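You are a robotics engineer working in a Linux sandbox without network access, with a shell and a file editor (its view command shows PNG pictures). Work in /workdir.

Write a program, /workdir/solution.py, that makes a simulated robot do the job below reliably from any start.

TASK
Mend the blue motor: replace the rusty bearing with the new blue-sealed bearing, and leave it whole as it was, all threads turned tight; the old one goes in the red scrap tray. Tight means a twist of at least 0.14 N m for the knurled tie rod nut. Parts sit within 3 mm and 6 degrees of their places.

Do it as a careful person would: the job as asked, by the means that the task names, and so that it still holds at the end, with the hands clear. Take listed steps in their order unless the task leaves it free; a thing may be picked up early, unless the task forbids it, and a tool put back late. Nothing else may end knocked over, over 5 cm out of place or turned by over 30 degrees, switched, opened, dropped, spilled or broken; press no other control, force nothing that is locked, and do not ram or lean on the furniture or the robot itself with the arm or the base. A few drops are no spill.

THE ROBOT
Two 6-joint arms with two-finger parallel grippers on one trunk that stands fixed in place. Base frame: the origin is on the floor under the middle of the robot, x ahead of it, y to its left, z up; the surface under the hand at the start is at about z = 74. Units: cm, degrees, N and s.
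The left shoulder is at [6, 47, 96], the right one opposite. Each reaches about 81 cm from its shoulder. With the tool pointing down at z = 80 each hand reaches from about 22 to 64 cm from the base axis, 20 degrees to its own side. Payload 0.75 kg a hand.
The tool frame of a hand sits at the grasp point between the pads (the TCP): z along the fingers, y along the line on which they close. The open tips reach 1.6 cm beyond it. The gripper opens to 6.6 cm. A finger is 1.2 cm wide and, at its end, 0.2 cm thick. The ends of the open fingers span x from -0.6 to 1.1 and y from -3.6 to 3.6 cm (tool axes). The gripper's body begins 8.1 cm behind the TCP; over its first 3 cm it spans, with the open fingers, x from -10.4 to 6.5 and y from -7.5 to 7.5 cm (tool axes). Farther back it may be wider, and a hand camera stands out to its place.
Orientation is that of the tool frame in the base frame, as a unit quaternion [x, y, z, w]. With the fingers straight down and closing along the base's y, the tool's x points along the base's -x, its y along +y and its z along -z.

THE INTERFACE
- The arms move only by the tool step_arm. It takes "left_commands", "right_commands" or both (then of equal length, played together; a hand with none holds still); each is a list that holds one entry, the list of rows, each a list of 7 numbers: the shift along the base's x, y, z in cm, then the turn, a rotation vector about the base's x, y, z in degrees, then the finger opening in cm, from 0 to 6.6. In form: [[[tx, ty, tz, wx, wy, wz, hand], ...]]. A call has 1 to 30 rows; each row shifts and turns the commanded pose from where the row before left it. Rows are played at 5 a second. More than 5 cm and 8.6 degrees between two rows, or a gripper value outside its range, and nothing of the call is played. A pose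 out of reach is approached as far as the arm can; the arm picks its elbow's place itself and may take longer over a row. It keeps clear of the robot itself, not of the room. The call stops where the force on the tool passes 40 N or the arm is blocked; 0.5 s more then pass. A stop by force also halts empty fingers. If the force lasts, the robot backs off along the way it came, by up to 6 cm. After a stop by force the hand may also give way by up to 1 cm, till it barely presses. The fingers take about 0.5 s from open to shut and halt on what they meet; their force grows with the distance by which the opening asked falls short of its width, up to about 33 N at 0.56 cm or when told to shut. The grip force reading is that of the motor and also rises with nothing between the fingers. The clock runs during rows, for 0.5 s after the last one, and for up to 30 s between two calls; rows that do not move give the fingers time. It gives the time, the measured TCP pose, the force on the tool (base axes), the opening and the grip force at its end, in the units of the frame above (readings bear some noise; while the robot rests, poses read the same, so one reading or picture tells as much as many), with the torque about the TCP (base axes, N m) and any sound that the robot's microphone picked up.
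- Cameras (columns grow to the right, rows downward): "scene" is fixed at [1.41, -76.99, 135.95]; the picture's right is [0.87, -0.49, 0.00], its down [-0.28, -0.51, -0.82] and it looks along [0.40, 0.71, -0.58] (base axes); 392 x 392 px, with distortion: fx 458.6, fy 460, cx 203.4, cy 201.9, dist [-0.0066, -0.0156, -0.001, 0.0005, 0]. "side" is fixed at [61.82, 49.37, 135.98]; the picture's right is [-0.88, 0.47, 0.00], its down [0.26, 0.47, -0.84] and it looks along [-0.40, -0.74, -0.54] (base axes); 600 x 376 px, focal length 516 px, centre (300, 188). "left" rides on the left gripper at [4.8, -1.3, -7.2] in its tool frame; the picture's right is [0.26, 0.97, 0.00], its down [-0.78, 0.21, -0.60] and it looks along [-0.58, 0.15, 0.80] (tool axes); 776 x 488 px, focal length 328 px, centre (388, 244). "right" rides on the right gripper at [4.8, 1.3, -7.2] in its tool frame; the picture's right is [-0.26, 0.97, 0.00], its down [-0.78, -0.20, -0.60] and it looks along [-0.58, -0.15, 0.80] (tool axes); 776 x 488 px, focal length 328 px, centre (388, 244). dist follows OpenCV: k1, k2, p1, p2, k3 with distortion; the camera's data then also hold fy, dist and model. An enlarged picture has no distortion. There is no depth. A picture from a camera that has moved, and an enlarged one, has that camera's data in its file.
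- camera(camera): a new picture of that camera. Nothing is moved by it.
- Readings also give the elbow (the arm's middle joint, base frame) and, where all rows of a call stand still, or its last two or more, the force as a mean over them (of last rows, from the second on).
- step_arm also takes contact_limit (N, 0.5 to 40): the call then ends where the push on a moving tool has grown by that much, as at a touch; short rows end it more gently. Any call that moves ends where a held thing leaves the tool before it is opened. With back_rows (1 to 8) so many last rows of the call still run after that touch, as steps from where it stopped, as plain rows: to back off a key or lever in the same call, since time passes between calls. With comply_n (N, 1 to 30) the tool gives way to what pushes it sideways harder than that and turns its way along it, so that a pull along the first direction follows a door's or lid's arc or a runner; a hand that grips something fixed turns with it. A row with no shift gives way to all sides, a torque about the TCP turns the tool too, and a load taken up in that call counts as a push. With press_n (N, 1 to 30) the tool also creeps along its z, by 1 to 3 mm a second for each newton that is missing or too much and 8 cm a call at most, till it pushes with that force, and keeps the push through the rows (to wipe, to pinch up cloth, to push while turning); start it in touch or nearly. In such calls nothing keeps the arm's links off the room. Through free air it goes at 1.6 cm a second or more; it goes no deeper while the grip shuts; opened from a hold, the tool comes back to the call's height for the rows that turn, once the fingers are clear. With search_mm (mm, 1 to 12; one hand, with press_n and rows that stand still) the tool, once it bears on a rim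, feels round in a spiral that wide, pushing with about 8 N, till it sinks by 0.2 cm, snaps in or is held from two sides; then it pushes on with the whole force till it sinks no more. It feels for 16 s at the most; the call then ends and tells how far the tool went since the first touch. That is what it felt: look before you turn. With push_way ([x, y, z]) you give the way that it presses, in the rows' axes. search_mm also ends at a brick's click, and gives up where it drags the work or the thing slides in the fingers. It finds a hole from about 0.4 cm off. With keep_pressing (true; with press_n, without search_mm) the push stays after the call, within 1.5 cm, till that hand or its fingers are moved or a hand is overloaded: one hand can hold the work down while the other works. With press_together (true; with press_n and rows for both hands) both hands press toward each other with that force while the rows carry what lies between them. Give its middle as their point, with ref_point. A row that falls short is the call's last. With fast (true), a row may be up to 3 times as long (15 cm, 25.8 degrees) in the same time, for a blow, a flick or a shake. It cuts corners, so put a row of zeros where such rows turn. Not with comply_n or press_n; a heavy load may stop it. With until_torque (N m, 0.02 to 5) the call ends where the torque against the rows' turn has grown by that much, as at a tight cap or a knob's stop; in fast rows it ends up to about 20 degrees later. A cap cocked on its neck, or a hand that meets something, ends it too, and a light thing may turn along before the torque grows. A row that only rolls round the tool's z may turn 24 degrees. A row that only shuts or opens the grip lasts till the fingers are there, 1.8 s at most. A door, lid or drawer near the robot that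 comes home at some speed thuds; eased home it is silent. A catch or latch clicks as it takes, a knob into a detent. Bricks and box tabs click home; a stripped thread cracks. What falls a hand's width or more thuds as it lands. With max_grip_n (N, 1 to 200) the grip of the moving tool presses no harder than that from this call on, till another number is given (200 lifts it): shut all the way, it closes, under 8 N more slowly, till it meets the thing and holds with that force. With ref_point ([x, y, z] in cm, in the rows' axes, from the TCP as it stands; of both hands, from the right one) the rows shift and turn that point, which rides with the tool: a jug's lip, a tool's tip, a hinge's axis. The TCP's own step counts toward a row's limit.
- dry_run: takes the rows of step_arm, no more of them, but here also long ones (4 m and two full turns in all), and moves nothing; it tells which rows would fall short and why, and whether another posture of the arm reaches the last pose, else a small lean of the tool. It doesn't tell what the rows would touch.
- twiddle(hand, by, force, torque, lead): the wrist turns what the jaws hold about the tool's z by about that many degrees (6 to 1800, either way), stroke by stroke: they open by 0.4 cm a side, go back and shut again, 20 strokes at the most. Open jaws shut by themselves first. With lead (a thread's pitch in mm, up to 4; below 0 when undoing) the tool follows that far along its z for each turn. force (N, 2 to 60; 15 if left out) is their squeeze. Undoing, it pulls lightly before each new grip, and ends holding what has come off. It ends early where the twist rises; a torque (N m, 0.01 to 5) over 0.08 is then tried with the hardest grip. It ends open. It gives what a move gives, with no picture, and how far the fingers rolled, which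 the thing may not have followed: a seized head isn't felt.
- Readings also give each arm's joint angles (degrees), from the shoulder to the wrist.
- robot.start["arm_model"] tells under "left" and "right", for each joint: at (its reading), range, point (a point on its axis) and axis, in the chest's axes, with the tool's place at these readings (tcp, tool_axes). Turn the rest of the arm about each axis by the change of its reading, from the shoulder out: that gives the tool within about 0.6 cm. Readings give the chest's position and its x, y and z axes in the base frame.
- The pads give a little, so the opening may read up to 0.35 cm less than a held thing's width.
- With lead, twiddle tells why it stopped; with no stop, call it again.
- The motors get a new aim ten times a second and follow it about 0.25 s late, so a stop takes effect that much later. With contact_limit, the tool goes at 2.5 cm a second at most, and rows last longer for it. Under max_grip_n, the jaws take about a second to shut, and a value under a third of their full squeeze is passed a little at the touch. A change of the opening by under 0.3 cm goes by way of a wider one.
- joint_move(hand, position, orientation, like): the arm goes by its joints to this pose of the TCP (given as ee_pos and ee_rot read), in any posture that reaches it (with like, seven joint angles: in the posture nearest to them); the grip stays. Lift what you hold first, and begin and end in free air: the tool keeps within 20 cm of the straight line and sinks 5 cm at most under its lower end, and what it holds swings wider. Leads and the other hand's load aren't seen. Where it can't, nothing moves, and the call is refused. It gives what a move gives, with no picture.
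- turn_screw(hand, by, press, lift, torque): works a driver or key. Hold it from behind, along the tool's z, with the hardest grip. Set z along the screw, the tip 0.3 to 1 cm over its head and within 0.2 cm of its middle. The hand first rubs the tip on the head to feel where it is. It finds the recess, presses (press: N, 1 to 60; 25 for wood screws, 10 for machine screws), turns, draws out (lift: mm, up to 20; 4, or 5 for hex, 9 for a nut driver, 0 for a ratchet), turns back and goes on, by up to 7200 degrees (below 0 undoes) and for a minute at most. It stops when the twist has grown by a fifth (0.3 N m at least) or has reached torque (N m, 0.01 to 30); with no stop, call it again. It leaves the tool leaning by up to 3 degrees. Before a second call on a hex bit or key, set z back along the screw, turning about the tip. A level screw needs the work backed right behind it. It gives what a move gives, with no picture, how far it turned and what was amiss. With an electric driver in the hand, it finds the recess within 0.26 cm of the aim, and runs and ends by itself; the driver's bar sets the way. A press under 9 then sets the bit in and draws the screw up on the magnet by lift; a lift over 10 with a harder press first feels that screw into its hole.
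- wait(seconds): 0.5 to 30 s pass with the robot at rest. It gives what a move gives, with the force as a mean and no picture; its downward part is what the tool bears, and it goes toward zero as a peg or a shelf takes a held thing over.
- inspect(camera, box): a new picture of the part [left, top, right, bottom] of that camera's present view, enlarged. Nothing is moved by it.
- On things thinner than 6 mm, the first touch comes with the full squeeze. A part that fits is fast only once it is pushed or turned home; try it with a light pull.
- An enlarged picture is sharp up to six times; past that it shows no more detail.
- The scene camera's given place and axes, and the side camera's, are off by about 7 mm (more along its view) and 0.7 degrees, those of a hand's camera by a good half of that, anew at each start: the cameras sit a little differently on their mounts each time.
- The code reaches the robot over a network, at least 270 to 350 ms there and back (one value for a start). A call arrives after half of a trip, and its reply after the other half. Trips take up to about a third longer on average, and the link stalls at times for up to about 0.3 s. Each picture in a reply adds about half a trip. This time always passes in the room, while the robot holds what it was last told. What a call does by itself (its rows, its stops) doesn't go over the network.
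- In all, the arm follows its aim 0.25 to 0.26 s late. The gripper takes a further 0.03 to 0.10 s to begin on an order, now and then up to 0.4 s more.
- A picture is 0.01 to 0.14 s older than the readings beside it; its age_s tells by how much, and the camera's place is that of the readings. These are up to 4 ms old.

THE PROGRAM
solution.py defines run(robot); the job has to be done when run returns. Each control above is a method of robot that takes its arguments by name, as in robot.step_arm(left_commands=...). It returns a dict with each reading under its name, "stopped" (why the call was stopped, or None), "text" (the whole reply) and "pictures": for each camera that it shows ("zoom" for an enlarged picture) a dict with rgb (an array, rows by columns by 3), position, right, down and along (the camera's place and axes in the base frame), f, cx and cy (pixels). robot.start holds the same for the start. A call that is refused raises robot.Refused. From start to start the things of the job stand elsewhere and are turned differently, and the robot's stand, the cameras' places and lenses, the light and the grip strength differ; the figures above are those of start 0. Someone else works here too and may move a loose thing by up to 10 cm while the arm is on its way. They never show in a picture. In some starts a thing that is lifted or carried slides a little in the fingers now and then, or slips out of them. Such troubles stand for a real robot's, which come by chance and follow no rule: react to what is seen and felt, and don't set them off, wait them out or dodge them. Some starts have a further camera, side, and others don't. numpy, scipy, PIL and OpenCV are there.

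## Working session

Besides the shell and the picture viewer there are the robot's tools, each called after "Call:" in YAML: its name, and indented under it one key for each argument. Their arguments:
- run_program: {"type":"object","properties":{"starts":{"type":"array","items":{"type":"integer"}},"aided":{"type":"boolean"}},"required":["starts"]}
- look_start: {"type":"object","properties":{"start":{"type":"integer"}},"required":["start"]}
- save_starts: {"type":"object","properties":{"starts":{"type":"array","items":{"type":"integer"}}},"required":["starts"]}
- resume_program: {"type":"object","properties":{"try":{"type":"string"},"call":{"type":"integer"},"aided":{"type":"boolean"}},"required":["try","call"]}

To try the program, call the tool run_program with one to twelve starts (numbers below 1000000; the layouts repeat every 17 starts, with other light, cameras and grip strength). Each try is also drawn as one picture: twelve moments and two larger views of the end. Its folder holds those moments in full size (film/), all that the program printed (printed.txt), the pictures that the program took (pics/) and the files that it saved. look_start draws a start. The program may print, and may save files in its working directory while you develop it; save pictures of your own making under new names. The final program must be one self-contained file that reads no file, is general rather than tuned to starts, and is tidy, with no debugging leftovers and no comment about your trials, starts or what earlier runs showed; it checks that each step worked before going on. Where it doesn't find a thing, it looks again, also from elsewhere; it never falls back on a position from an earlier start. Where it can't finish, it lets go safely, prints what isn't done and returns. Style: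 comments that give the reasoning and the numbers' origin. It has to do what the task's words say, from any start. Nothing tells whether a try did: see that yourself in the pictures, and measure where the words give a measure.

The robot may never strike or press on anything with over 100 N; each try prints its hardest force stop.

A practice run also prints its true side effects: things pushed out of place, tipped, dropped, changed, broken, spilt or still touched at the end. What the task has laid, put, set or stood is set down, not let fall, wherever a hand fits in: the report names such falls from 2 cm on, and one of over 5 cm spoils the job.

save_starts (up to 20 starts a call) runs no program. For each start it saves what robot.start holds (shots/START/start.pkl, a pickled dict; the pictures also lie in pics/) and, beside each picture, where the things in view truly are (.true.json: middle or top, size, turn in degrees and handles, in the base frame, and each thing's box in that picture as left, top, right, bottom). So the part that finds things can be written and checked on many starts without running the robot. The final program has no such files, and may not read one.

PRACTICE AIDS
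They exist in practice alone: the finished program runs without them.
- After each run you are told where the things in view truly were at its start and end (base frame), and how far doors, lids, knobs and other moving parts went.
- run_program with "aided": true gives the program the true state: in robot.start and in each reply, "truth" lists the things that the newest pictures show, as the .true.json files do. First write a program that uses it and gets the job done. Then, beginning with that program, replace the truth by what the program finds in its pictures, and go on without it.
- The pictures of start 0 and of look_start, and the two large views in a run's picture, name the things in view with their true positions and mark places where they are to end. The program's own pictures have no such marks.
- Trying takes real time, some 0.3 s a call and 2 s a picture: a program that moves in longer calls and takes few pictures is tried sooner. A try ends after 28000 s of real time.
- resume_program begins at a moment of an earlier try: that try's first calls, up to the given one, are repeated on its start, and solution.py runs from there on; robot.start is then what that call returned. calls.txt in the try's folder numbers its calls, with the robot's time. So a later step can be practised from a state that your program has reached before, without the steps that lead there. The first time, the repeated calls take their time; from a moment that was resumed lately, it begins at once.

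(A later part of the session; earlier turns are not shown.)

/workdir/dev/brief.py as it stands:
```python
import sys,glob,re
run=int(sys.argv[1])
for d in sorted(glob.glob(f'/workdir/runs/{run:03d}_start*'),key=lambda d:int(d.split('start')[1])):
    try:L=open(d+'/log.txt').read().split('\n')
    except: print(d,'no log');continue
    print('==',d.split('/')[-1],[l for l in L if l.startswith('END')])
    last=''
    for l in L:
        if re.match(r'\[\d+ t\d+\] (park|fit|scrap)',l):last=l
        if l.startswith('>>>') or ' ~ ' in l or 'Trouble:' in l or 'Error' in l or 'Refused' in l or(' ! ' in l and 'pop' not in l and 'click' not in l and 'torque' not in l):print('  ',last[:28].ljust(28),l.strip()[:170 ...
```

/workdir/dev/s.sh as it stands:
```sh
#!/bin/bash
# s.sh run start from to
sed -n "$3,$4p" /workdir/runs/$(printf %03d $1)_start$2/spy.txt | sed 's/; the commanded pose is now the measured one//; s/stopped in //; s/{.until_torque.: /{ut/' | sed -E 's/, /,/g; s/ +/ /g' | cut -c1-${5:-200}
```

Call:
run_program:
  starts: [0,2,3,4,5,6,7,9,10,12,13,15]
  aided: true

```text
start 0: the program ran to its end; ended at 708 s after 320 calls; force stops 0; side effects: mo nut1 is still touched; picture: runs/022_start0/film.png
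truly, at the start (base frame, cm): blue-sealed bearing middle [46.6, -11.8, 74.5], turned -38.0 degrees; end shield middle [37.0, 0.0, 85.0], turned -90.0 degrees; cream fan middle [37.0, 0.0, 88.3], turned -90.0 degrees; blue fan cowl middle [37.0, 0.0, 87.5], turned -90.0 degrees; scrap top [32.5, -24.0, 74.4], turned 73.0 degrees; red scrap tray middle [32.5, -24.0, 75.5], turned 73.0 degrees; leaflet middle [64.3, -22.3, 87.3], turned -95.0 degrees
truly, at the end (base frame, cm): blue-sealed bearing middle [37.0, 0.0, 84.9], turned -20.0 degrees; end shield middle [37.1, 0.0, 85.0], turned -90.0 degrees; knurled tie rod nut middle [40.9, 27.9, 75.0], turned -97.0 degrees; knurled tie rod nut middle [37.0, -4.5, 85.7], turned 53.0 degrees; cream fan middle [33.1, 18.0, 75.3], turned 12.0 degrees; blue fan cowl middle [47.2, 15.9, 77.9], turned -63.0 degrees; rusty bearing middle [33.5, -23.6, 74.9], turned -111.0 degrees; scrap top [32.7, -23.9, 74.4], turned 73.0 degrees; red scrap tray middle [32.7, -23.9, 75.5], turned 73.0 degrees; leaflet middle [64.3, -22.3, 87.3], turned -95.0 degrees
nut: the right arm was stopped: stopped in row 7 (right hand): the held thing left the tool; the commanded pose is now the measured one
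nut: the fingers lost the nut
nut: the fingers lost the nut
CRASH in run
    Job(robot).work()
    ~~~~~~~~~~~~~~~^^
  File "solution.py", line 1251, in work
    self.persist(self.fit, part)
    ~~~~~~~~~~~~^^^^^^^^^^^^^^^^
  File "solution.py", line 1223, in persist
    raise Trouble(f"giving up at the {part.shape.name}")
<run_path>.Trouble: giving up at the nut

start 2: the program ran to its end; ended at 277 s after 118 calls; force stops 0; side effects: none; picture: runs/022_start2/film.png
truly, at the start (base frame, cm): blue-sealed bearing middle [38.3, 0.1, 74.5], turned 3.0 degrees; end shield middle [37.0, 15.0, 85.0], turned -90.0 degrees; knurled tie rod nut middle [37.0, 19.5, 85.6], turned -90.0 degrees; knurled tie rod nut middle [37.0, 10.5, 85.6], turned -90.0 degrees; cream fan middle [37.0, 15.0, 88.3], turned -90.0 degrees; blue fan cowl middle [37.0, 15.0, 87.5], turned -90.0 degrees; scrap top [33.8, -16.3, 74.4], turned -65.0 degrees; red scrap tray middle [33.8, -16.3, 75.5], turned -65.0 degrees
truly, at the end (base frame, cm): blue-sealed bearing middle [38.3, 0.1, 74.5], turned 3.0 degrees; end shield middle [37.0, 15.0, 85.0], turned -90.0 degrees; knurled tie rod nut middle [25.4, 28.7, 75.0], turned -180.0 degrees; knurled tie rod nut middle [37.0, 10.5, 85.6], turned -90.0 degrees; cream fan middle [37.2, 33.0, 75.3], turned -58.0 degrees; blue fan cowl middle [53.2, 24.9, 77.9], turned -74.0 degrees; scrap top [33.8, -16.3, 74.4], turned -65.0 degrees; red scrap tray middle [33.8, -16.3, 75.5], turned -65.0 degrees; leaflet middle [70.9, -8.0, 87.3], turned -90.0 degrees
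nut: the left arm stays 1.2 cm off its aim
nut: the left arm stays 1.4 cm off its aim
nut: the left arm stays 1.1 cm off its aim
CRASH in run
    Job(robot).work()
    ~~~~~~~~~~~~~~~^^
  File "solution.py", line 1244, in work
    self.persist(self.park, nut)
    ~~~~~~~~~~~~^^^^^^^^^^^^^^^^
  File "solution.py", line 1223, in persist
    raise Trouble(f"giving up at the {part.shape.name}")
<run_path>.Trouble: giving up at the nut

start 3: the program ran to its end; ended at 1142 s after 416 calls; force stops 0; side effects: none; picture: runs/022_start3/film.png
truly, at the start (base frame, cm): blue-sealed bearing middle [28.6, -4.4, 74.5], turned -165.0 degrees; cream fan middle [42.0, 0.0, 88.3], turned -90.0 degrees; blue fan cowl middle [42.0, 0.0, 87.5], turned -90.0 degrees; scrap top [32.2, -21.1, 74.4], turned -104.0 degrees; red scrap tray middle [32.2, -21.1, 75.5], turned -104.0 degrees
truly, at the end (base frame, cm): blue-sealed bearing middle [28.6, -4.4, 74.5], turned -165.0 degrees; end shield middle [26.0, 8.1, 75.0], turned -106.0 degrees; knurled tie rod nut middle [48.2, -17.1, 75.0], turned -93.0 degrees; cream fan middle [50.3, 18.3, 75.3], turned -106.0 degrees; blue fan cowl middle [36.3, 18.2, 77.9], turned -77.0 degrees; rusty bearing middle [42.0, 0.0, 84.9], turned -89.0 degrees; scrap top [32.2, -21.1, 74.4], turned -104.0 degrees; red scrap tray middle [32.2, -21.1, 75.5], turned -104.0 degrees
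rusty bearing: the rusty bearing could not be taken
rusty bearing: the rusty bearing could not be taken
rusty bearing: the rusty bearing could not be taken
CRASH ob(robot).work()
    ~~~~~~~~~~~~~~~^^
  File "solution.py", line 1248, in work
    self.persist(self.scrap, old)
    ~~~~~~~~~~~~^^^^^^^^^^^^^^^^^
  File "solution.py", line 1223, in persist
    raise Trouble(f"giving up at the {part.shape.name}")
<run_path>.Trouble: giving up at the rusty bearing

start 4: the program ran to its end; ended at 1028 s after 443 calls; force stops 1, the hardest at 40 N; side effects: none; picture: runs/022_start4/film.png
truly, at the start (base frame, cm): blue-sealed bearing middle [36.7, -2.2, 74.5], turned -157.0 degrees; cream fan middle [47.0, 10.0, 88.3], turned -90.0 degrees; blue fan cowl middle [47.0, 10.0, 87.5], turned -90.0 degrees; scrap top [50.3, -20.9, 74.4], turned -116.0 degrees; red scrap tray middle [50.3, -20.9, 75.5], turned -116.0 degrees
truly, at the end (base frame, cm): blue-sealed bearing middle [47.0, 10.0, 84.9], turned -175.0 degrees; end shield middle [47.0, 10.1, 85.0], turned -91.0 degrees; knurled tie rod nut middle [29.2, 14.1, 75.0], turned -146.0 degrees; knurled tie rod nut middle [47.0, 5.5, 85.7], turned 77.0 degrees; cream fan middle [51.1, 27.9, 75.3], turned -39.0 degrees; blue fan cowl middle [37.0, 25.9, 77.9], turned -69.0 degrees; rusty bearing middle [50.6, -21.1, 74.9], turned -157.0 degrees; scrap top [50.3, -20.9, 74.4], turned -116.0 degrees; leaflet middle [72.2, -5.7, 87.3], turned -81.0 degrees; red scrap tray middle [50.3, -20.9, 75.5], turned -116.0 degrees
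nut: the fingers lost the nut
nut: the fingers lost the nut
nut: the left arm was stopped: stopped in row 2 (left hand): the force on the tool passed its limit at 40 N (the readings are from after the stop); the commanded pose is now the measured one
CRASH in run
    Job(robot).work()
    ~~~~~~~~~~~~~~~^^
  File "solution.py", line 1251, in work
    self.persist(self.fit, part)
    ~~~~~~~~~~~~^^^^^^^^^^^^^^^^
  File "solution.py", line 1223, in persist
    raise Trouble(f"giving up at the {part.shape.name}")
<run_path>.Trouble: giving up at the nut

start 5: the program ran to its end; ended at 1123 s after 411 calls; force stops 0; side effects: none; picture: runs/022_start5/film.png
truly, at the start (base frame, cm): blue-sealed bearing middle [30.8, -3.1, 74.5], turned 103.0 degrees; end shield middle [37.0, 10.0, 85.0], turned -90.0 degrees; knurled tie rod nut middle [37.0, 14.5, 85.6], turned -90.0 degrees; knurled tie rod nut middle [37.0, 5.5, 85.6], turned -90.0 degrees; cream fan middle [37.0, 10.0, 88.3], turned -90.0 degrees; blue fan cowl middle [37.0, 10.0, 87.5], turned -90.0 degrees; scrap top [33.7, -24.9, 74.4], turned -69.0 degrees; red scrap tray middle [33.7, -24.9, 75.5], turned -69.0 degrees; leaflet middle [65.5, -3.4, 87.3], turned -80.0 degrees
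truly, at the end (base frame, cm): blue-sealed bearing middle [30.8, -3.1, 74.5], turned 103.0 degrees; end shield middle [34.7, 39.5, 75.0], turned -61.0 degrees; knurled tie rod nut middle [50.7, 21.5, 75.0], turned -20.0 degrees; knurled tie rod nut middle [52.6, 29.4, 75.0], turned -63.0 degrees; cream fan middle [40.7, 27.5, 75.3], turned -76.0 degrees; blue fan cowl middle [26.7, 25.8, 77.9], turned -92.0 degrees; rusty bearing middle [37.0, 10.0, 84.9], turned -90.0 degrees; scrap top [33.7, -24.9, 74.4], turned -69.0 degrees; red scrap tray middle [33.7, -24.9, 75.5], turned -69.0 degrees; leaflet middle [65.5, -3.4, 87.3], turned -80.0 degrees
rusty bearing: the rusty bearing could not be taken
rusty bearing: the rusty bearing could not be taken
rusty bearing: the rusty bearing could not be taken
CRASH ob(robot).work()
    ~~~~~~~~~~~~~~~^^
  File "solution.py", line 1248, in work
    self.persist(self.scrap, old)
    ~~~~~~~~~~~~^^^^^^^^^^^^^^^^^
  File "solution.py", line 1223, in persist
    raise Trouble(f"giving up at the {part.shape.name}")
<run_path>.Trouble: giving up at the rusty bearing

start 6: the program ran to its end; ended at 1436 s after 649 calls; force stops 0; side effects: none; picture: runs/022_start6/film.png
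truly, at the start (base frame, cm): blue-sealed bearing middle [34.1, -11.3, 74.5], turned 104.0 degrees; knurled tie rod nut middle [42.0, 5.5, 85.6], turned -90.0 degrees; cream fan middle [42.0, 10.0, 88.3], turned -90.0 degrees; blue fan cowl middle [42.0, 10.0, 87.5], turned -90.0 degrees; scrap top [40.6, -24.7, 74.4], turned -94.0 degrees; red scrap tray middle [40.6, -24.7, 75.5], turned -94.0 degrees; leaflet middle [63.4, -10.4, 87.3], turned -87.0 degrees
truly, at the end (base frame, cm): blue-sealed bearing middle [42.0, 10.0, 84.9], turned 105.0 degrees; end shield middle [41.9, 10.0, 85.0], turned -90.0 degrees; knurled tie rod nut middle [42.0, 5.5, 85.6], turned -145.0 degrees; knurled tie rod nut middle [26.0, 29.9, 75.0], turned -136.0 degrees; cream fan middle [38.0, 27.9, 75.3], turned -62.0 degrees; blue fan cowl middle [52.0, 26.0, 77.9], turned -77.0 degrees; rusty bearing middle [41.5, -24.3, 74.9], turned 168.0 degrees; scrap top [40.8, -24.6, 74.4], turned -94.0 degrees; red scrap tray middle [40.8, -24.6, 75.5], turned -94.0 degrees; leaflet middle [63.4, -10.4, 87.3], turned -87.0 degrees
nut: the nut is nowhere to be seen
nut: the fingers lost the nut
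nut: the nut is nowhere to be seen
nut: the nut is nowhere to be seen
nut: the nut is nowhere to be seen
CRASH in run
    Job(robot).work()
    ~~~~~~~~~~~~~~~^^
  File "solution.py", line 1251, in work
    self.persist(self.fit, part)
    ~~~~~~~~~~~~^^^^^^^^^^^^^^^^
  File "solution.py", line 1223, in persist
    raise Trouble(f"giving up at the {part.shape.name}")
<run_path>.Trouble: giving up at the nut

start 7: the program ran to its end; ended at 1243 s after 539 calls; force stops 1, the hardest at 57 N; side effects: mo nut1 is still touched; picture: runs/022_start7/film.png
truly, at the start (base frame, cm): blue-sealed bearing middle [44.3, -5.2, 74.5], turned 143.0 degrees; end shield middle [37.0, 10.0, 85.0], turned -90.0 degrees; knurled tie rod nut middle [37.0, 14.5, 85.6], turned -90.0 degrees; knurled tie rod nut middle [37.0, 5.5, 85.6], turned -90.0 degrees; cream fan middle [37.0, 10.0, 88.3], turned -90.0 degrees; blue fan cowl middle [37.0, 10.0, 87.5], turned -90.0 degrees; scrap top [39.4, -21.9, 74.4], turned -124.0 degrees; red scrap tray middle [39.4, -21.9, 75.5], turned -124.0 degrees; leaflet middle [62.5, -17.4, 87.3], turned -98.0 degrees
truly, at the end (base frame, cm): blue-sealed bearing middle [37.0, 10.0, 84.9], turned 162.0 degrees; end shield middle [37.1, 10.0, 85.0], turned -90.0 degrees; knurled tie rod nut middle [41.1, 28.0, 75.0], turned -70.0 degrees; knurled tie rod nut middle [37.0, 5.5, 85.6], turned 0.0 degrees; cream fan middle [51.3, 22.0, 75.3], turned -77.0 degrees; blue fan cowl middle [27.3, 26.1, 77.9], turned -92.0 degrees; rusty bearing middle [39.3, -21.9, 74.9], turned -110.0 degrees; scrap top [39.4, -21.9, 74.4], turned -124.0 degrees; red scrap tray middle [39.4, -21.9, 75.5], turned -124.0 degrees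; leaflet middle [62.5, -17.4, 87.3], turned -98.0 degrees
nut: the fingers lost the nut
nut: the left arm was stopped: stopped in row 12 (left hand): the force on the tool passed its limit at 57 N (the readings are from after the stop); the commanded pose is now the measured one
nut: the left arm was stopped: stopped in row 14 (left hand): the held thing left the tool; the commanded pose is now the measured one
CRASH in run
    Job(robot).work()
    ~~~~~~~~~~~~~~~^^
  File "solution.py", line 1251, in work
    self.persist(self.fit, part)
    ~~~~~~~~~~~~^^^^^^^^^^^^^^^^
  File "solution.py", line 1223, in persist
    raise Trouble(f"giving up at the {part.shape.name}")
<run_path>.Trouble: giving up at the nut

start 9: the program ran to its end; ended at 1243 s after 531 calls; force stops 0; side effects: mo nut1 is still touched; picture: runs/022_start9/film.png
truly, at the start (base frame, cm): blue-sealed bearing middle [43.5, -6.8, 74.5], turned 105.0 degrees; cream fan middle [47.0, 10.0, 88.3], turned -90.0 degrees; blue fan cowl middle [47.0, 10.0, 87.5], turned -90.0 degrees; scrap top [31.6, -17.0, 74.4], turned -102.0 degrees; red scrap tray middle [31.6, -17.0, 75.5], turned -102.0 degrees; red bus ring middle [35.0, 96.0, 76.8], turned -90.0 degrees; blue bus ring middle [51.0, 96.0, 76.8], turned -90.0 degrees
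truly, at the end (base frame, cm): blue-sealed bearing middle [47.0, 10.0, 84.9], turned 88.0 degrees; end shield middle [47.0, 10.0, 85.0], turned -90.0 degrees; knurled tie rod nut middle [28.9, 14.0, 75.0], turned -150.0 degrees; knurled tie rod nut middle [47.0, 5.5, 85.7], turned 36.0 degrees; cream fan middle [51.1, 28.0, 75.3], turned -74.0 degrees; blue fan cowl middle [37.1, 25.9, 77.9], turned -75.0 degrees; rusty bearing middle [32.2, -16.6, 74.9], turned -149.0 degrees; scrap top [31.6, -16.9, 74.4], turned -102.0 degrees; leaflet middle [69.3, -11.2, 87.3], turned -86.0 degrees; red scrap tray middle [31.6, -16.9, 75.5], turned -102.0 degrees
nut: the fingers lost the nut
nut: the fingers lost the nut
nut: the fingers lost the nut
CRASH in run
    Job(robot).work()
    ~~~~~~~~~~~~~~~^^
  File "solution.py", line 1251, in work
    self.persist(self.fit, part)
    ~~~~~~~~~~~~^^^^^^^^^^^^^^^^
  File "solution.py", line 1223, in persist
    raise Trouble(f"giving up at the {part.shape.name}")
<run_path>.Trouble: giving up at the nut

start 10: the program ran to its end; ended at 1242 s after 535 calls; force stops 1, the hardest at 40 N; side effects: none; picture: runs/022_start10/film.png
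truly, at the start (base frame, cm): blue-sealed bearing middle [29.2, 12.2, 74.5], turned -115.0 degrees; end shield middle [42.0, 5.0, 85.0], turned -90.0 degrees; knurled tie rod nut middle [42.0, 0.5, 85.6], turned -90.0 degrees; cream fan middle [42.0, 5.0, 88.3], turned -90.0 degrees; blue fan cowl middle [42.0, 5.0, 87.5], turned -90.0 degrees; scrap top [36.8, -26.5, 74.4], turned -123.0 degrees; red scrap tray middle [36.8, -26.5, 75.5], turned -123.0 degrees
truly, at the end (base frame, cm): blue-sealed bearing middle [42.0, 5.0, 84.9], turned -129.0 degrees; end shield middle [42.1, 5.0, 85.0], turned -90.0 degrees; knurled tie rod nut middle [37.8, 32.9, 75.0], turned -94.0 degrees; knurled tie rod nut middle [42.0, 0.5, 86.1], turned -105.0 degrees; cream fan middle [34.0, 20.9, 75.3], turned -44.0 degrees; blue fan cowl middle [47.9, 22.9, 77.9], turned -74.0 degrees; rusty bearing middle [37.1, -26.6, 74.9], turned -112.0 degrees; scrap top [37.3, -26.6, 74.4], turned -124.0 degrees; red scrap tray middle [37.3, -26.6, 75.5], turned -124.0 degrees; leaflet middle [66.9, -23.0, 87.3], turned -102.0 degrees
nut: the left arm was stopped: stopped in row 12 (left hand): the force on the tool passed its limit at 40 N (the readings are from after the stop); the commanded pose is now the measured one
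end shield: the end shield didn't come along
nut: the left arm was stopped: stopped in row 6 (left hand): the held thing left the tool; the commanded pose is now the measured one
nut: the fingers lost the nut
nut: the left arm was stopped: stopped in row 17 (left hand): the held thing left the tool; the commanded pose is now the measured one
CRASH in run
    Job(robot).work()
    ~~~~~~~~~~~~~~~^^
  File "solution.py", line 1251, in work
    self.persist(self.fit, part)
    ~~~~~~~~~~~~^^^^^^^^^^^^^^^^
  File "solution.py", line 1223, in persist
    raise Trouble(f"giving up at the {part.shape.name}")
<run_path>.Trouble: giving up at the nut

start 12: the program ran to its end; ended at 1295 s after 562 calls; force stops 0; side effects: mo nut1 is still touched; picture: runs/022_start12/film.png
truly, at the start (base frame, cm): blue-sealed bearing middle [57.5, 11.8, 74.5], turned 58.0 degrees; cream fan middle [42.0, 5.0, 88.3], turned -90.0 degrees; blue fan cowl middle [42.0, 5.0, 87.5], turned -90.0 degrees; scrap top [32.0, -25.2, 74.4], turned -99.0 degrees; red scrap tray middle [32.0, -25.2, 75.5], turned -99.0 degrees
truly, at the end (base frame, cm): blue-sealed bearing middle [42.0, 5.0, 84.9], turned 90.0 degrees; end shield middle [42.1, 5.0, 85.0], turned -90.0 degrees; knurled tie rod nut middle [41.7, 30.8, 75.0], turned -91.0 degrees; knurled tie rod nut middle [42.0, 0.5, 85.6], turned -99.0 degrees; cream fan middle [49.9, 20.9, 75.3], turned -78.0 degrees; blue fan cowl middle [31.7, 21.1, 77.9], turned -93.0 degrees; rusty bearing middle [31.9, -25.0, 74.9], turned -112.0 degrees; scrap top [32.1, -25.1, 74.4], turned -99.0 degrees; red scrap tray middle [32.1, -25.1, 75.5], turned -99.0 degrees; leaflet middle [73.6, -15.9, 87.3], turned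 -97.0 degrees
nut: the left arm stays 2.4 cm off its aim
nut: the fingers lost the nut
nut: the fingers lost the nut
CRASH in run
    Job(robot).work()
    ~~~~~~~~~~~~~~~^^
  File "solution.py", line 1251, in work
    self.persist(self.fit, part)
    ~~~~~~~~~~~~^^^^^^^^^^^^^^^^
  File "solution.py", line 1223, in persist
    raise Trouble(f"giving up at the {part.shape.name}")
<run_path>.Trouble: giving up at the nut

start 13: the program ran to its end; ended at 2028 s after 839 calls; force stops 1, the hardest at 58 N; side effects: mo nut0 is still touched; picture: runs/022_start13/film.png
truly, at the start (base frame, cm): blue-sealed bearing middle [46.0, 2.0, 74.5], turned -57.0 degrees; cream fan middle [42.0, 15.0, 88.3], turned -90.0 degrees; blue fan cowl middle [42.0, 15.0, 87.5], turned -90.0 degrees; scrap top [36.8, -9.5, 74.4], turned 22.0 degrees; red scrap tray middle [36.8, -9.5, 75.5], turned 22.0 degrees; leaflet middle [62.1, -20.3, 87.3], turned -83.0 degrees
truly, at the end (base frame, cm): blue-sealed bearing middle [42.0, 15.0, 84.9], turned 4.0 degrees; end shield middle [42.0, 15.0, 85.0], turned -90.0 degrees; knurled tie rod nut middle [42.0, 19.5, 85.6], turned 31.0 degrees; knurled tie rod nut middle [42.0, 10.5, 85.6], turned -129.0 degrees; cream fan middle [54.0, 29.1, 75.3], turned -61.0 degrees; blue fan cowl middle [32.1, 31.1, 77.9], turned -76.0 degrees; rusty bearing middle [37.4, -9.3, 74.9], turned -111.0 degrees; scrap top [36.8, -9.5, 74.4], turned 22.0 degrees; red scrap tray middle [36.8, -9.5, 75.5], turned 22.0 degrees; leaflet middle [62.1, -20.3, 87.3], turned -83.0 degrees
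nut: the fingers lost the nut
nut: the fingers lost the nut
nut: the fingers lost the nut
nut: the fingers lost the nut
nut: the left arm was stopped: stopped in row 12 (left hand): the force on the tool passed its limit at 58 N (the readings are from after the stop); the commanded pose is now the measured one
CRASH in run
    Job(robot).work()
    ~~~~~~~~~~~~~~~^^
  File "solution.py", line 1251, in work
    self.persist(self.fit, part)
    ~~~~~~~~~~~~^^^^^^^^^^^^^^^^
  File "solution.py", line 1223, in persist
    raise Trouble(f"giving up at the {part.shape.name}")
<run_path>.Trouble: giving up at the nut

start 15: the program ran to its end; ended at 1033 s after 444 calls; force stops 1, the hardest at 40 N; side effects: mo shield is still touched; mo nut0 is still touched; picture: runs/022_start15/film.png
truly, at the start (base frame, cm): blue-sealed bearing middle [27.5, -11.4, 74.5], turned 151.0 degrees; knurled tie rod nut middle [37.0, 9.5, 85.6], turned -90.0 degrees; cream fan middle [37.0, 5.0, 88.3], turned -90.0 degrees; blue fan cowl middle [37.0, 5.0, 87.5], turned -90.0 degrees; scrap top [38.7, -13.5, 74.4], turned 82.0 degrees; red scrap tray middle [38.7, -13.5, 75.5], turned 82.0 degrees
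truly, at the end (base frame, cm): end shield middle [37.0, 5.1, 85.0], turned -89.0 degrees; knurled tie rod nut middle [37.0, 0.5, 85.6], turned -92.0 degrees; knurled tie rod nut middle [38.7, 29.0, 75.0], turned -110.0 degrees; cream fan middle [33.0, 22.9, 75.3], turned -48.0 degrees; blue fan cowl middle [46.9, 21.0, 77.9], turned -62.0 degrees; rusty bearing middle [38.6, -13.9, 74.9], turned -114.0 degrees; scrap top [38.8, -13.4, 74.4], turned 82.0 degrees; red scrap tray middle [38.8, -13.4, 75.5], turned 82.0 degrees; leaflet middle [64.3, -27.1, 87.3], turned -73.0 degrees
nut: the fingers lost the nut
nut: the left arm was stopped: stopped in row 1 (left hand): the held thing left the tool; the commanded pose is now the measured one
nut: the left arm was stopped: stopped in row 11 (left hand): the force on the tool passed its limit at 40 N (the readings are from after the stop); the commanded pose is now the measured one
CRASH in run
    Job(robot).work()
    ~~~~~~~~~~~~~~~^^
  File "solution.py", line 1251, in work
    self.persist(self.fit, part)
    ~~~~~~~~~~~~^^^^^^^^^^^^^^^^
  File "solution.py", line 1223, in persist
    raise Trouble(f"giving up at the {part.shape.name}")
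<run_path>.Trouble: giving up at the nut
```

```bash
cd /workdir; python3 dev/brief.py 22 | cut -c1-150 | head -70; grep -h twist runs/022_start*/log.txt | cut -c1-100 | head -50
```

```text
== 022_start0 ['END t 708.2 calls 320 pics 44 cpu 31']
   [260 t590] fit [nut]         ! 270 stopped in row 7 (right hand): the held thing left the tool; the commanded pose is now the measured one []
   [260 t590] fit [nut]         >>> nut: the right arm was stopped: stopped in row 7 (right hand): the held thing left the tool; the commanded pose is
   [273 t619] fit [nut]         >>> nut: the fingers lost the nut T[37.0, -4.4, 85.7] y138.0 t179
   [308 t684] fit [nut]         >>> nut: the fingers lost the nut T[37.0, -4.5, 85.7] y52.0 t179
   [308 t684] fit [nut]         <run_path>.Trouble: giving up at the nut
== 022_start2 ['END t 276.3 calls 118 pics 18 cpu 19']
   [102 t247] park [nut]        >>> nut: the left arm stays 1.2 cm off its aim T[37.0, 10.5, 85.6] y-90.0 t0
   [109 t262] park [nut]        >>> nut: the left arm stays 1.4 cm off its aim T[37.0, 10.5, 85.6] y-90.0 t0
   [114 t270] park [nut]        >>> nut: the left arm stays 1.1 cm off its aim T[37.0, 10.5, 85.6] y-90.0 t0
   [114 t270] park [nut]        <run_path>.Trouble: giving up at the nut
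== 022_start3 ['END t 1141.4 calls 416 pics 80 cpu 49']
   [201 t483] scrap [rusty bear >>> rusty bearing: the rusty bearing could not be taken T[42.0, 0.0, 84.9] y-89.0 t0
   [274 t705] scrap [rusty bear >>> rusty bearing: the rusty bearing could not be taken T[42.0, 0.0, 84.9] y-89.0 t0
   [346 t925] scrap [rusty bear >>> rusty bearing: the rusty bearing could not be taken T[42.0, 0.0, 84.9] y-89.0 t0
   [346 t925] scrap [rusty bear <run_path>.Trouble: giving up at the rusty bearing
== 022_start4 ['END t 1027.7 calls 443 pics 43 cpu 33']
   [277 t620] fit [nut]         >>> nut: the fingers lost the nut T[47.0, 5.5, 85.6] y-79.0 t0
   [338 t769] fit [nut]         >>> nut: the fingers lost the nut T[47.0, 5.5, 85.6] y30.0 t0
   [338 t769] fit [nut]         ! 443 stopped in row 2 (left hand): the force on the tool passed its limit at 40 N (the readings are from after the  [
   [338 t769] fit [nut]         >>> nut: the left arm was stopped: stopped in row 2 (left hand): the force on the tool passed its limit at 40 N (the r
   [338 t769] fit [nut]         <run_path>.Trouble: giving up at the nut
== 022_start5 ['END t 1122.0 calls 411 pics 79 cpu 51']
   [166 t413] scrap [rusty bear >>> rusty bearing: the rusty bearing could not be taken T[37.0, 10.0, 84.9] y-90.0 t0
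   [249 t652] scrap [rusty bear >>> rusty bearing: the rusty bearing could not be taken T[37.0, 10.0, 84.9] y-90.0 t0
   [331 t889] scrap [rusty bear >>> rusty bearing: the rusty bearing could not be taken T[37.0, 10.0, 84.9] y-90.0 t0
   [331 t889] scrap [rusty bear <run_path>.Trouble: giving up at the rusty bearing
== 022_start6 ['END t 1435.1 calls 649 pics 109 cpu 52']
   [281 t633] fit [nut]         >>> nut: the nut is nowhere to be seen T[27.9, 22.0, 75.0] y172.0 t0
   [333 t734] fit [nut]         >>> nut: the fingers lost the nut T[42.0, 5.5, 85.6] y178.0 t0
   [509 t1164] fit [nut]        >>> nut: the nut is nowhere to be seen T[26.0, 29.9, 75.0] y-136.0 t0
   [571 t1284] fit [nut]        >>> nut: the nut is nowhere to be seen T[26.0, 29.9, 75.0] y-136.0 t0
   [611 t1362] fit [nut]        >>> nut: the nut is nowhere to be seen T[26.0, 29.9, 75.0] y-136.0 t0
   [611 t1362] fit [nut]        <run_path>.Trouble: giving up at the nut
== 022_start7 ['END t 1242.9 calls 539 pics 49 cpu 34']
   [280 t612] fit [nut]         >>> nut: the fingers lost the nut T[37.0, 5.5, 85.6] y-97.0 t0
   [348 t772] fit [nut]         ! 444 stopped in row 12 (left hand): the force on the tool passed its limit at 57 N (the readings are from after the [
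   [348 t772] fit [nut]         >>> nut: the left arm was stopped: stopped in row 12 (left hand): the force on the tool passed its limit at 57 N (the 
   [447 t1011] fit [nut]        ! 539 stopped in row 14 (left hand): the held thing left the tool; the commanded pose is now the measured one []
   [447 t1011] fit [nut]        >>> nut: the left arm was stopped: stopped in row 14 (left hand): the held thing left the tool; the commanded pose is 
   [447 t1011] fit [nut]        <run_path>.Trouble: giving up at the nut
== 022_start9 ['END t 1243.1 calls 531 pics 47 cpu 36']
   [281 t621] fit [nut]         >>> nut: the fingers lost the nut T[47.0, 5.5, 85.6] y-60.0 t0
   [342 t768] fit [nut]         >>> nut: the fingers lost the nut T[47.0, 5.5, 85.6] y-41.0 t0
   [443 t1015] fit [nut]        >>> nut: the fingers lost the nut T[47.0, 5.5, 85.6] y16.0 t0
   [443 t1015] fit [nut]        <run_path>.Trouble: giving up at the nut
== 022_start10 ['END t 1242.0 calls 535 pics 45 cpu 33']
   [103 t246] park [nut]        ! 152 stopped in row 12 (left hand): the force on the tool passed its limit at 40 N (the readings are from after the [
   [103 t246] park [nut]        >>> nut: the left arm was stopped: stopped in row 12 (left hand): the force on the tool passed its limit at 40 N (the 
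   [187 t464] park [end shield] >>> end shield: the end shield didn't come along T[41.9, 5.2, 90.3] y-89.0 t0
   [304 t676] fit [nut]         ! 378 stopped in row 6 (left hand): the held thing left the tool; the commanded pose is now the measured one []
   [304 t676] fit [nut]         >>> nut: the left arm was stopped: stopped in row 6 (left hand): the held thing left the tool; the commanded pose is n
   [381 t854] fit [nut]         >>> nut: the fingers lost the nut T[42.0, 0.5, 85.6] y-117.0 t0
   [485 t1109] fit [nut]        ! 535 stopped in row 17 (left hand): the held thing left the tool; the commanded pose is now the measured one []
   [485 t1109] fit [nut]        >>> nut: the left arm was stopped: stopped in row 17 (left hand): the held thing left the tool; the commanded pose is 
   [485 t1109] fit [nut]        <run_path>.Trouble: giving up at the nut
== 022_start12 ['END t 1294.6 calls 562 pics 45 cpu 33']
   [272 t596] fit [nut]         >>> nut: the left arm stays 2.4 cm off its aim T[42.0, 0.5, 85.6] y-144.0 t0
   [351 t779] fit [nut]         >>> nut: the fingers lost the nut T[42.0, 0.5, 85.6] y-67.0 t0
   [462 t1045] fit [nut]        >>> nut: the fingers lost the nut T[42.0, 0.5, 85.6] y-99.0 t0
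   [462 t1045] fit [nut]        <run_path>.Trouble: giving up at the nut
== 022_start13 ['END t 2028.2 calls 839 pics 67 cpu 44']
   [305 t673] fit [nut]         >>> nut: the fingers lost the nut T[42.0, 10.5, 85.6] y-40.0 t0
   [376 t840] fit [nut]         >>> nut: the fingers lost the nut T[42.0, 10.5, 85.6] y-14.0 t0
   [589 t1385] fit [nut]        >>> nut: the fingers lost the nut T[42.0, 19.5, 85.6] y-43.0 t0
   [651 t1538] fit [nut]        >>> nut: the fingers lost the nut T[42.0, 19.5, 85.6] y-9.0 t0
   [745 t1786] fit [nut]        ! 839 stopped in row 12 (left hand): the force on the tool passed its limit at 58 N (the readings are from after the [
   [745 t1786] fit [nut]        >>> nut: the left arm was stopped: stopped in row 12 (left hand): the force on the tool passed its limit at 58 N (the 
   [745 t1786] fit [nut]        <run_path>.Trouble: giving up at the nut
== 022_start15 ['END t 1032.9 calls 444 pics 44 cpu 32']
    [357 t798] twist  -> 0.03 g31.7 T[42.0, 0.5, 85.8] y-4.0 t0
    [364 t814] twist  -> 0.04 g31.4 T[42.0, 0.5, 85.7] y70.0 t0
    [371 t831] twist  -> 0.12 g31.3 T[42.0, 0.5, 85.6] y-153.0 t0
    [464 t1058] twist  -> 0.04 g31.7 T[42.0, 0.5, 85.8] y42.0 t0
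    [472 t1076] twist  -> 0.05 g32.5 T[42.0, 0.5, 85.7] y111.0 t0
    [479 t1093] twist  -> 0.09 g30.6 T[42.0, 0.5, 85.6] y-110.0 t0
    [322 t712] twist  -> 0.02 g32.0 T[42.0, 0.5, 85.8] y99.0 t0
    [331 t732] twist  -> 0.06 g31.5 T[42.0, 0.5, 85.7] y168.0 t0
    [340 t752] twist  -> 0.07 g32.3 T[42.0, 0.5, 85.6] y-110.0 t0
    [347 t769] twist  -> 0.17 g31.8 T[42.0, 0.5, 85.6] y-130.0 t0
    [440 t992] twist  -> 0.06 g32.0 T[42.0, 0.5, 85.8] y9.0 t0
    [449 t1011] twist  -> 0.06 g31.0 T[42.0, 0.5, 85.8] y77.0 t0
    [457 t1030] twist  -> 0.02 g32.2 T[42.0, 0.5, 85.7] y147.0 t0
    [543 t1247] twist  -> 0.03 g31.5 T[42.0, 0.5, 85.8] y86.0 t0
    [550 t1263] twist  -> 0.04 g31.1 T[42.0, 0.5, 85.7] y158.0 t0
    [557 t1280] twist  -> 0.12 g31.2 T[42.0, 0.5, 85.6] y-93.0 t0
    [364 t807] twist  -> 0.04 g32.4 T[42.0, 10.5, 85.7] y65.0 t0
    [371 t825] twist  -> 0.07 g31.8 T[42.0, 10.5, 85.7] y137.0 t0
    [457 t1048] twist  -> 0.03 g31.9 T[42.0, 10.5, 85.7] y109.0 t0
    [464 t1065] twist  -> 0.07 g31.2 T[42.0, 10.5, 85.7] y179.0 t0
    [474 t1087] twist  -> 0.17 g32.4 T[42.0, 10.5, 85.6] y-10.0 t0
    [565 t1329] twist  -> 0.04 g32.6 T[42.0, 10.5, 85.8] y2.0 t0
    [572 t1346] twist  -> 0.04 g32.0 T[42.0, 10.5, 85.7] y76.0 t0
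    [579 t1363] twist  -> 0.15 g31.3 T[42.0, 10.5, 85.6] y-122.0 t0
    [586 t1381] twist  -> 0.21 g32.9 T[42.0, 10.5, 85.6] y-129.0 t0
    [639 t1505] twist  -> 0.02 g31.6 T[42.0, 19.5, 85.8] y85.0 t0
    [646 t1522] twist  -> 0.02 g32.0 T[42.0, 19.5, 85.7] y155.0 t0
    [723 t1731] twist  -> 0.03 g31.4 T[42.0, 19.5, 85.7] y114.0 t0
    [733 t1753] twist  -> 0.03 g31.6 T[42.0, 19.5, 85.7] y-178.0 t0
    [740 t1770] twist  -> 0.12 g32.8 T[42.0, 19.5, 85.6] y-6.0 t0
    [824 t1990] twist  -> 0.02 g31.6 T[42.0, 19.5, 85.7] y146.0 t0
    [831 t2007] twist  -> 0.03 g31.6 T[42.0, 19.5, 85.7] y-145.0 t0
    [838 t2025] twist  -> 0.14 g30.7 T[42.0, 19.5, 85.6] y22.0 t0
    [329 t741] twist  -> 0.05 g28.1 T[37.0, 0.5, 85.7] y5.0 t0
    [336 t758] twist  -> 0.03 g28.6 T[37.0, 0.5, 85.7] y75.0 t0
    [343 t775] twist  -> 0.14 g28.6 T[37.0, 0.5, 85.6] y-113.0 t0
    [427 t992] twist  -> 0.03 g28.4 T[37.0, 0.5, 85.8] y54.0 t0
    [434 t1009] twist  -> 0.04 g28.7 T[37.0, 0.5, 85.7] y124.0 t0
    [443 t1030] twist  -> 0.14 g29.9 T[37.0, 0.5, 85.6] y-83.0 t0
    [326 t737] twist  -> 0.04 g25.9 T[47.0, 5.5, 85.8] y68.0 t0
    [333 t753] twist  -> 0.03 g25.4 T[47.0, 5.5, 85.7] y139.0 t0
    [425 t982] twist  -> 0.06 g25.4 T[47.0, 5.5, 85.8] y80.0 t0
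    [432 t999] twist  -> 0.06 g25.8 T[47.0, 5.5, 85.7] y150.0 t0
    [439 t1016] twist  -> 0.04 g26.1 T[47.0, 5.5, 85.7] y-129.0 t0
    [396 t878] twist  -> 0.04 g25.6 T[42.0, 5.5, 85.8] y-51.0 t0
    [403 t895] twist  -> 0.01 g26.1 T[42.0, 5.5, 85.7] y19.0 t0
    [410 t911] twist  -> 0.06 g24.5 T[42.0, 5.5, 85.6] y-176.0 t0
    [492 t1126] twist  -> 0.03 g25.9 T[42.0, 5.5, 85.8] y-18.0 t0
    [499 t1142] twist  -> 0.04 g25.7 T[42.0, 5.5, 85.7] y51.0 t0
    [506 t1160] twist  -> 0.17 g26.0 T[42.0, 5.5, 85.6] y-145.0 t0
```

```bash
cd /workdir && dev/s.sh 22 12 366 385 200; echo; dev/s.sh 22 13 572 590 200; echo; dev/s.sh 22 4 326 340 200
```

```text
366 l t807.3 n17 [-0.14,0.05,-0.81,13.51,24.84,285.31] 0.0 -> [41.78,0.85,87.17] F[10.4,-11.4,5.4] Tz-0.02 w2.05 g33.1 T[42.0,0.5,85.7] y119.0 t0
367 l t811.4 n15 [0.24,0.36,-0.12,-13.09,-21.68,-284.93] 3.17 -> [41.49,0.73,87.2] F[-2.0,2.5,-1.2] Tz0.0 w3.13 g0.1 T[42.0,0.5,85.7] y119.0 t0
368 l t812.8 n3 [-0.1,-0.4,0.35,-0.87,-0.58,-0.6] 3.17 -> [41.58,0.55,87.37] F[-5.9,6.3,-2.8] Tz0.02 w3.13 g0.0 T[42.0,0.5,85.7] y119.0 t0
369 l t817.2 n17 [-0.11,0.1,-0.18,13.25,24.46,285.16] 0.0 -> [41.79,0.65,87.38] F[10.9,-13.3,5.0] Tz-0.01 w2.07 g32.3 T[42.0,0.5,85.8] y45.0 t0
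370 l t821.3 n15 [0.22,0.1,0.01,-12.49,-24.69,-284.6] 3.17 -> [41.69,0.57,87.72] F[0.0,0.1,-0.4] Tz0.0 w3.19 g0.1 T[42.0,0.5,85.8] y45.0 t0
371 l t822.7 n3 [-0.36,-0.35,0.08,-0.23,-0.28,-0.81] 3.17 -> [41.31,0.3,87.75] F[-3.5,4.4,-0.1] Tz0.03 w3.19 g0.0 T[42.0,0.5,85.8] y45.0 t0
372 l t824.1 n3 [0.43,0.36,-0.13,0.06,0.08,0.97] 3.17 -> [41.69,0.43,87.79] F[1.4,-3.0,1.8] Tz0.0 w3.19 g0.0 T[42.0,0.5,85.8] y45.0 t0
373 l t825.5 n3 [-0.33,-0.23,0.5,-0.23,-0.4,-0.42] 3.17 -> [41.42,0.52,86.94] F[0.6,-1.0,-2.9] Tz0.05 w3.19 g0.0 T[42.0,0.5,85.8] y45.0 t0
374 l t826.9 n3 [0.37,0.15,0.56,-0.42,-0.15,0.37] 3.17 -> [41.63,0.55,87.48] F[7.1,-8.2,-1.9] Tz-0.02 w3.19 g0.1 T[42.0,0.5,85.8] y45.0 t0
375 l t831.4 n17 [-0.21,-0.02,-0.96,12.19,26.75,284.56] 0.0 -> [41.77,0.65,87.4] F[10.9,-13.3,4.3] Tz-0.08 w2.03 g33.2 T[42.0,0.5,85.8] y-30.0 t0
376 l t835.4 n15 [0.14,0.1,-0.08,-11.02,-27.06,-284.56] 3.17 -> [41.7,0.5,87.73] F[1.3,-2.2,1.1] Tz-0.04 w3.14 g0.1 T[42.0,0.5,85.8] y-30.0 t0
377 l t836.9 n3 [-0.26,-0.2,-0.41,0.78,0.25,-0.78] 3.17 -> [41.53,0.37,87.59] F[-10.4,13.5,-1.7] Tz0.05 w3.14 g0.0 T[42.0,0.5,85.8] y-30.0 t0
378 l t838.3 n3 [0.31,0.11,1.09,-1.01,-0.6,0.82] 3.17 -> [41.57,0.5,87.06] F[13.1,-16.9,-0.4] Tz-0.01 w3.14 g0.1 T[42.0,0.5,85.8] y-30.0 t0
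379 l t839.8 n3 [-0.1,-0.12,0.43,-0.19,-0.19,-0.63] 3.17 -> [41.54,0.57,87.28] F[-0.8,0.4,-3.5] Tz0.02 w3.14 g0.1 T[42.0,0.5,85.8] y-30.0 t0
380 l t841.2 n3 [0.09,-0.12,0.16,-0.39,-0.28,0.45] 3.17 -> [41.67,0.37,87.73] F[5.5,-5.8,-2.2] Tz-0.01 w3.14 g0.0 T[42.0,0.5,85.8] y-30.0 t0
381 l t845.6 n17 [-0.1,0.04,-0.78,9.55,28.66,284.54] 0.0 -> [41.76,0.45,87.69] F[-2.8,3.9,0.1] Tz0.0 w2.09 g32.7 T[42.0,0.5,85.9] y-107.0 t0
382 l t849.6 n15 [0.09,0.08,-0.04,-9.1,-27.9,-284.54] 3.17 -> [41.72,0.38,87.53] F[8.4,-10.4,0.3] Tz0.01 w3.18 g0.1 T[42.0,0.5,85.9] y-107.0 t0
383 l t851.1 n3 [-0.12,0.05,-0.66,0.69,0.55,-0.5] 3.17 -> [41.66,0.48,87.67] F[-2.8,3.5,0.4] Tz0.01 w3.18 g0.0 T[42.0,0.5,85.9] y-107.0 t0
384 l t855.8 n17 [0.02,-0.03,0.61,9.55,26.51,285.19] 0.0 -> [41.78,0.54,87.69] F[9.2,-9.7,6.0] Tz-0.02 w2.06 g33.4 T[42.0,0.5,86.0] y179.0 t0
385 l t859.8 n15 [0.12,0.06,0.03,-10.32,-26.61,-284.68] 3.17 -> [41.81,0.45,87.91] F[-1.0,1.2,-1.1] Tz-0.01 w3.15 g0.0 T[42.0,0.5,86.0] y179.0 t0

572 l t1346.3 n1 [0.0,0.0,0.0,0.0,0.0,0.0] 0.0 -> [41.92,10.77,87.1] F[0.84,-1.17,0.38] Tz0.03 w2.04 g32.0 T[42.0,10.5,85.7] y76.0 t0
573 l t1350.5 n16 [0.0,0.02,0.0,1.46,2.59,291.55] 3.17 -> [41.89,10.77,87.09] F[-0.3,0.4,-0.6] Tz0.01 w3.14 g0.1 T[42.0,10.5,85.7] y76.0 t0
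574 l t1352.1 n3 [0.2,0.12,-0.42,0.31,0.43,0.35] 3.17 -> [41.98,10.82,87.13] F[-3.4,2.4,1.3] Tz-0.02 w3.14 g0.1 T[42.0,10.5,85.7] y76.0 t0
575 l t1357.1 n17 [-0.14,-0.08,0.46,-2.11,-3.08,-286.39] 0.0 {'max_grip_n': 12.0} -> [41.91,10.74,87.11] F[-1.6,0.3,0.0] Tz0.09 w2.13 g10.6 T[42.0,10.5,85.6] y-117.0 t0
576 l t1360.0 n10 [-0.07,-0.08,-0.02,-0.07,-0.12,-5.04] 0.0 -> [41.92,10.74,87.11] F[-1.0,-0.8,0.0] Tz0.24 w2.08 g31.5 T[42.0,10.5,85.6] y-121.0 t0
577 l t1361.1 n1 [0.0,0.0,0.0,0.0,0.0,0.0] 0.0 -> [41.92,10.74,87.11] F[-0.15,-0.27,-0.38] Tz0.14 w2.08 g31.7 T[42.0,10.5,85.6] y-121.0 t0
578 l t1362.3 n1 [0.0,0.0,0.0,0.0,0.0,0.0] 0.0 -> [41.92,10.74,87.11] F[0.35,-0.55,-0.08] Tz0.12 w2.08 g31.3 T[42.0,10.5,85.6] y-122.0 t0
579 l t1363.4 n1 [0.0,0.0,0.0,0.0,0.0,0.0] 0.0 -> [41.92,10.74,87.11] F[0.11,-0.39,0.29] Tz0.1 w2.08 g31.3 T[42.0,10.5,85.6] y-122.0 t0
580 l t1367.7 n16 [0.01,0.0,0.0,1.39,3.28,291.05] 3.17 -> [41.92,10.75,87.11] F[0.8,0.1,-1.0] Tz-0.03 w3.17 g0.1 T[42.0,10.5,85.6] y-122.0 t0
581 l t1369.2 n3 [0.22,0.14,-0.46,0.43,0.41,0.21] 3.17 -> [41.95,10.74,87.11] F[-3.1,3.9,0.8] Tz-0.03 w3.17 g0.0 T[42.0,10.5,85.6] y-122.0 t0
582 l t1374.4 n17 [-0.17,-0.14,0.47,-1.32,-3.15,-286.21] 0.0 {'max_grip_n': 12.0} -> [41.96,10.73,87.22] F[2.6,-3.4,2.4] Tz0.16 w2.12 g9.3 T[42.0,10.5,85.6] y-124.0 t0
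583 l t1377.3 n10 [0.01,0.0,0.11,0.03,0.05,-4.81] 0.0 -> [41.96,10.73,87.22] F[-4.4,4.0,0.9] Tz0.26 w2.05 g32.7 T[42.0,10.5,85.6] y-128.0 t0
584 l t1378.4 n1 [0.0,0.0,0.0,0.0,0.0,0.0] 0.0 -> [41.96,10.73,87.22] F[-4.54,3.74,-0.12] Tz0.24 w2.05 g32.3 T[42.0,10.5,85.6] y-128.0 t0
585 l t1379.5 n1 [0.0,0.0,0.0,0.0,0.0,0.0] 0.0 -> [41.96,10.73,87.22] F[-4.42,3.58,-0.25] Tz0.22 w2.05 g32.3 T[42.0,10.5,85.6] y-129.0 t0
586 l t1380.6 n1 [0.0,0.0,0.0,0.0,0.0,0.0] 0.0 -> [41.96,10.73,87.22] F[-4.4,3.35,0.17] Tz0.13 w2.05 g32.9 T[42.0,10.5,85.6] y-129.0 t0
587 l t1382.5 n4 [0.0,0.0,0.0,0.06,-0.01,1.05] 3.27 -> [41.97,10.72,87.24] F[-3.4,3.28,-0.83] Tz0.03 w3.28 g0.1 T[42.0,10.5,85.6] y-129.0 t0
588 l t1384.6 n6 [0.11,-0.11,3.37,-0.75,-0.82,-0.11] 3.27 -> [42.01,10.7,89.35] F[-0.1,-0.7,-4.3] Tz-0.03 w3.28 g0.0 T[42.0,10.5,85.6] y-129.0 t0
589 inspect {'camera': 'left','box': [290,114,486,237]} pic54
590 l t1387.3 n5 [-0.05,0.06,2.79,0.22,0.03,0.01] 3.27 -> [42.07,10.66,92.21] F[0.6,-0.2,-5.1] Tz0.02 w3.28 g0.0 T[42.0,10.5,85.6] y-129.0 t0

326 l t736.7 n1 [0.0,0.0,0.0,0.0,0.0,0.0] 0.0 -> [46.92,5.09,87.06] F[9.58,-10.64,0.96] Tz0.06 w2.08 g25.9 T[47.0,5.5,85.8] y68.0 t0
327 l t741.0 n16 [0.0,0.01,-0.01,-21.54,-0.75,291.14] 3.17 -> [46.94,5.25,87.06] F[-7.1,7.8,-1.6] Tz-0.02 w3.2 g0.1 T[47.0,5.5,85.8] y68.0 t0
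328 l t742.4 n3 [-0.17,-0.02,-0.75,0.79,0.8,0.03] 3.17 -> [46.88,5.13,87.16] F[-11.2,13.3,-1.1] Tz-0.05 w3.2 g0.1 T[47.0,5.5,85.8] y68.0 t0
329 l t747.3 n17 [0.15,0.05,0.82,19.69,1.05,-285.54] 0.0 {'max_grip_n': 12.0} -> [47.0,5.07,87.3] F[-0.1,0.1,0.1] Tz0.01 w2.11 g10.5 T[47.0,5.5,85.7] y145.0 t0
330 l t750.1 n10 [0.12,-0.06,0.15,0.22,-0.17,-5.54] 0.0 -> [46.99,5.07,87.3] F[-4.9,5.6,0.1] Tz0.07 w2.04 g25.9 T[47.0,5.5,85.7] y139.0 t0
331 l t751.2 n1 [0.0,0.0,0.0,0.0,0.0,0.0] 0.0 -> [46.99,5.07,87.3] F[-5.21,5.19,-0.15] Tz0.02 w2.04 g26.0 T[47.0,5.5,85.7] y139.0 t0
332 l t752.2 n1 [0.0,0.0,0.0,0.0,0.0,0.0] 0.0 -> [46.99,5.07,87.3] F[-5.15,4.92,0.21] Tz0.0 w2.04 g25.4 T[47.0,5.5,85.7] y139.0 t0
333 l t753.3 n1 [0.0,0.0,0.0,0.0,0.0,0.0] 0.0 -> [46.99,5.07,87.3] F[-4.77,5.28,-0.07] Tz0.02 w2.04 g25.4 T[47.0,5.5,85.7] y139.0 t0
334 l t757.7 n16 [-0.01,0.0,0.0,-21.59,-0.01,291.05] 3.17 -> [46.96,5.05,87.31] F[1.9,-2.1,-0.9] Tz0.03 w3.12 g0.1 T[47.0,5.5,85.7] y139.0 t0
335 l t759.1 n3 [-0.13,0.15,-1.28,1.04,0.91,0.2] 3.17 -> [46.95,5.06,87.04] F[-4.7,4.3,1.0] Tz0.0 w3.12 g0.0 T[47.0,5.5,85.7] y139.0 t0
336 l t764.6 n17 [0.1,-0.16,1.03,18.69,0.15,-285.65] 0.0 {'max_grip_n': 12.0} -> [48.18,5.07,87.42] F[10.6,-9.6,-8.9] Tz0.21 w1.22 g7.8 T[47.0,5.5,85.6] y-79.0 t0
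337 l t766.5 n4 [1.23,0.01,0.44,-1.64,-2.0,1.84] 3.27 -> [48.22,5.07,87.57] F[-2.84,2.94,-1.65] Tz0.0 w3.31 g0.0 T[47.0,5.5,85.6] y-79.0 t0
338 l t768.7 n7 [-0.06,0.11,3.36,0.05,-0.12,-0.5] 3.27 -> [48.15,5.1,90.94] F[-8.2,8.0,-2.7] Tz0.01 w3.31 g0.0 T[47.0,5.5,85.6] y-79.0 t0
339 l t770.2 n3 [-0.05,0.0,2.77,-1.75,-1.61,-0.02] 3.27 -> [48.16,5.09,92.89] F[13.9,-14.3,2.5] Tz0.02 w3.31 g0.0 T[47.0,5.5,85.6] y-79.0 t0
340 l t773.3 n11 [-0.02,0.03,-0.65,-29.08,11.55,226.87] 3.27 -> [48.16,5.07,93.05] F[-7.5,7.1,-3.1] Tz0.03 w3.31 g0.1 T[47.0,5.5,85.6] y-79.0 t0
```

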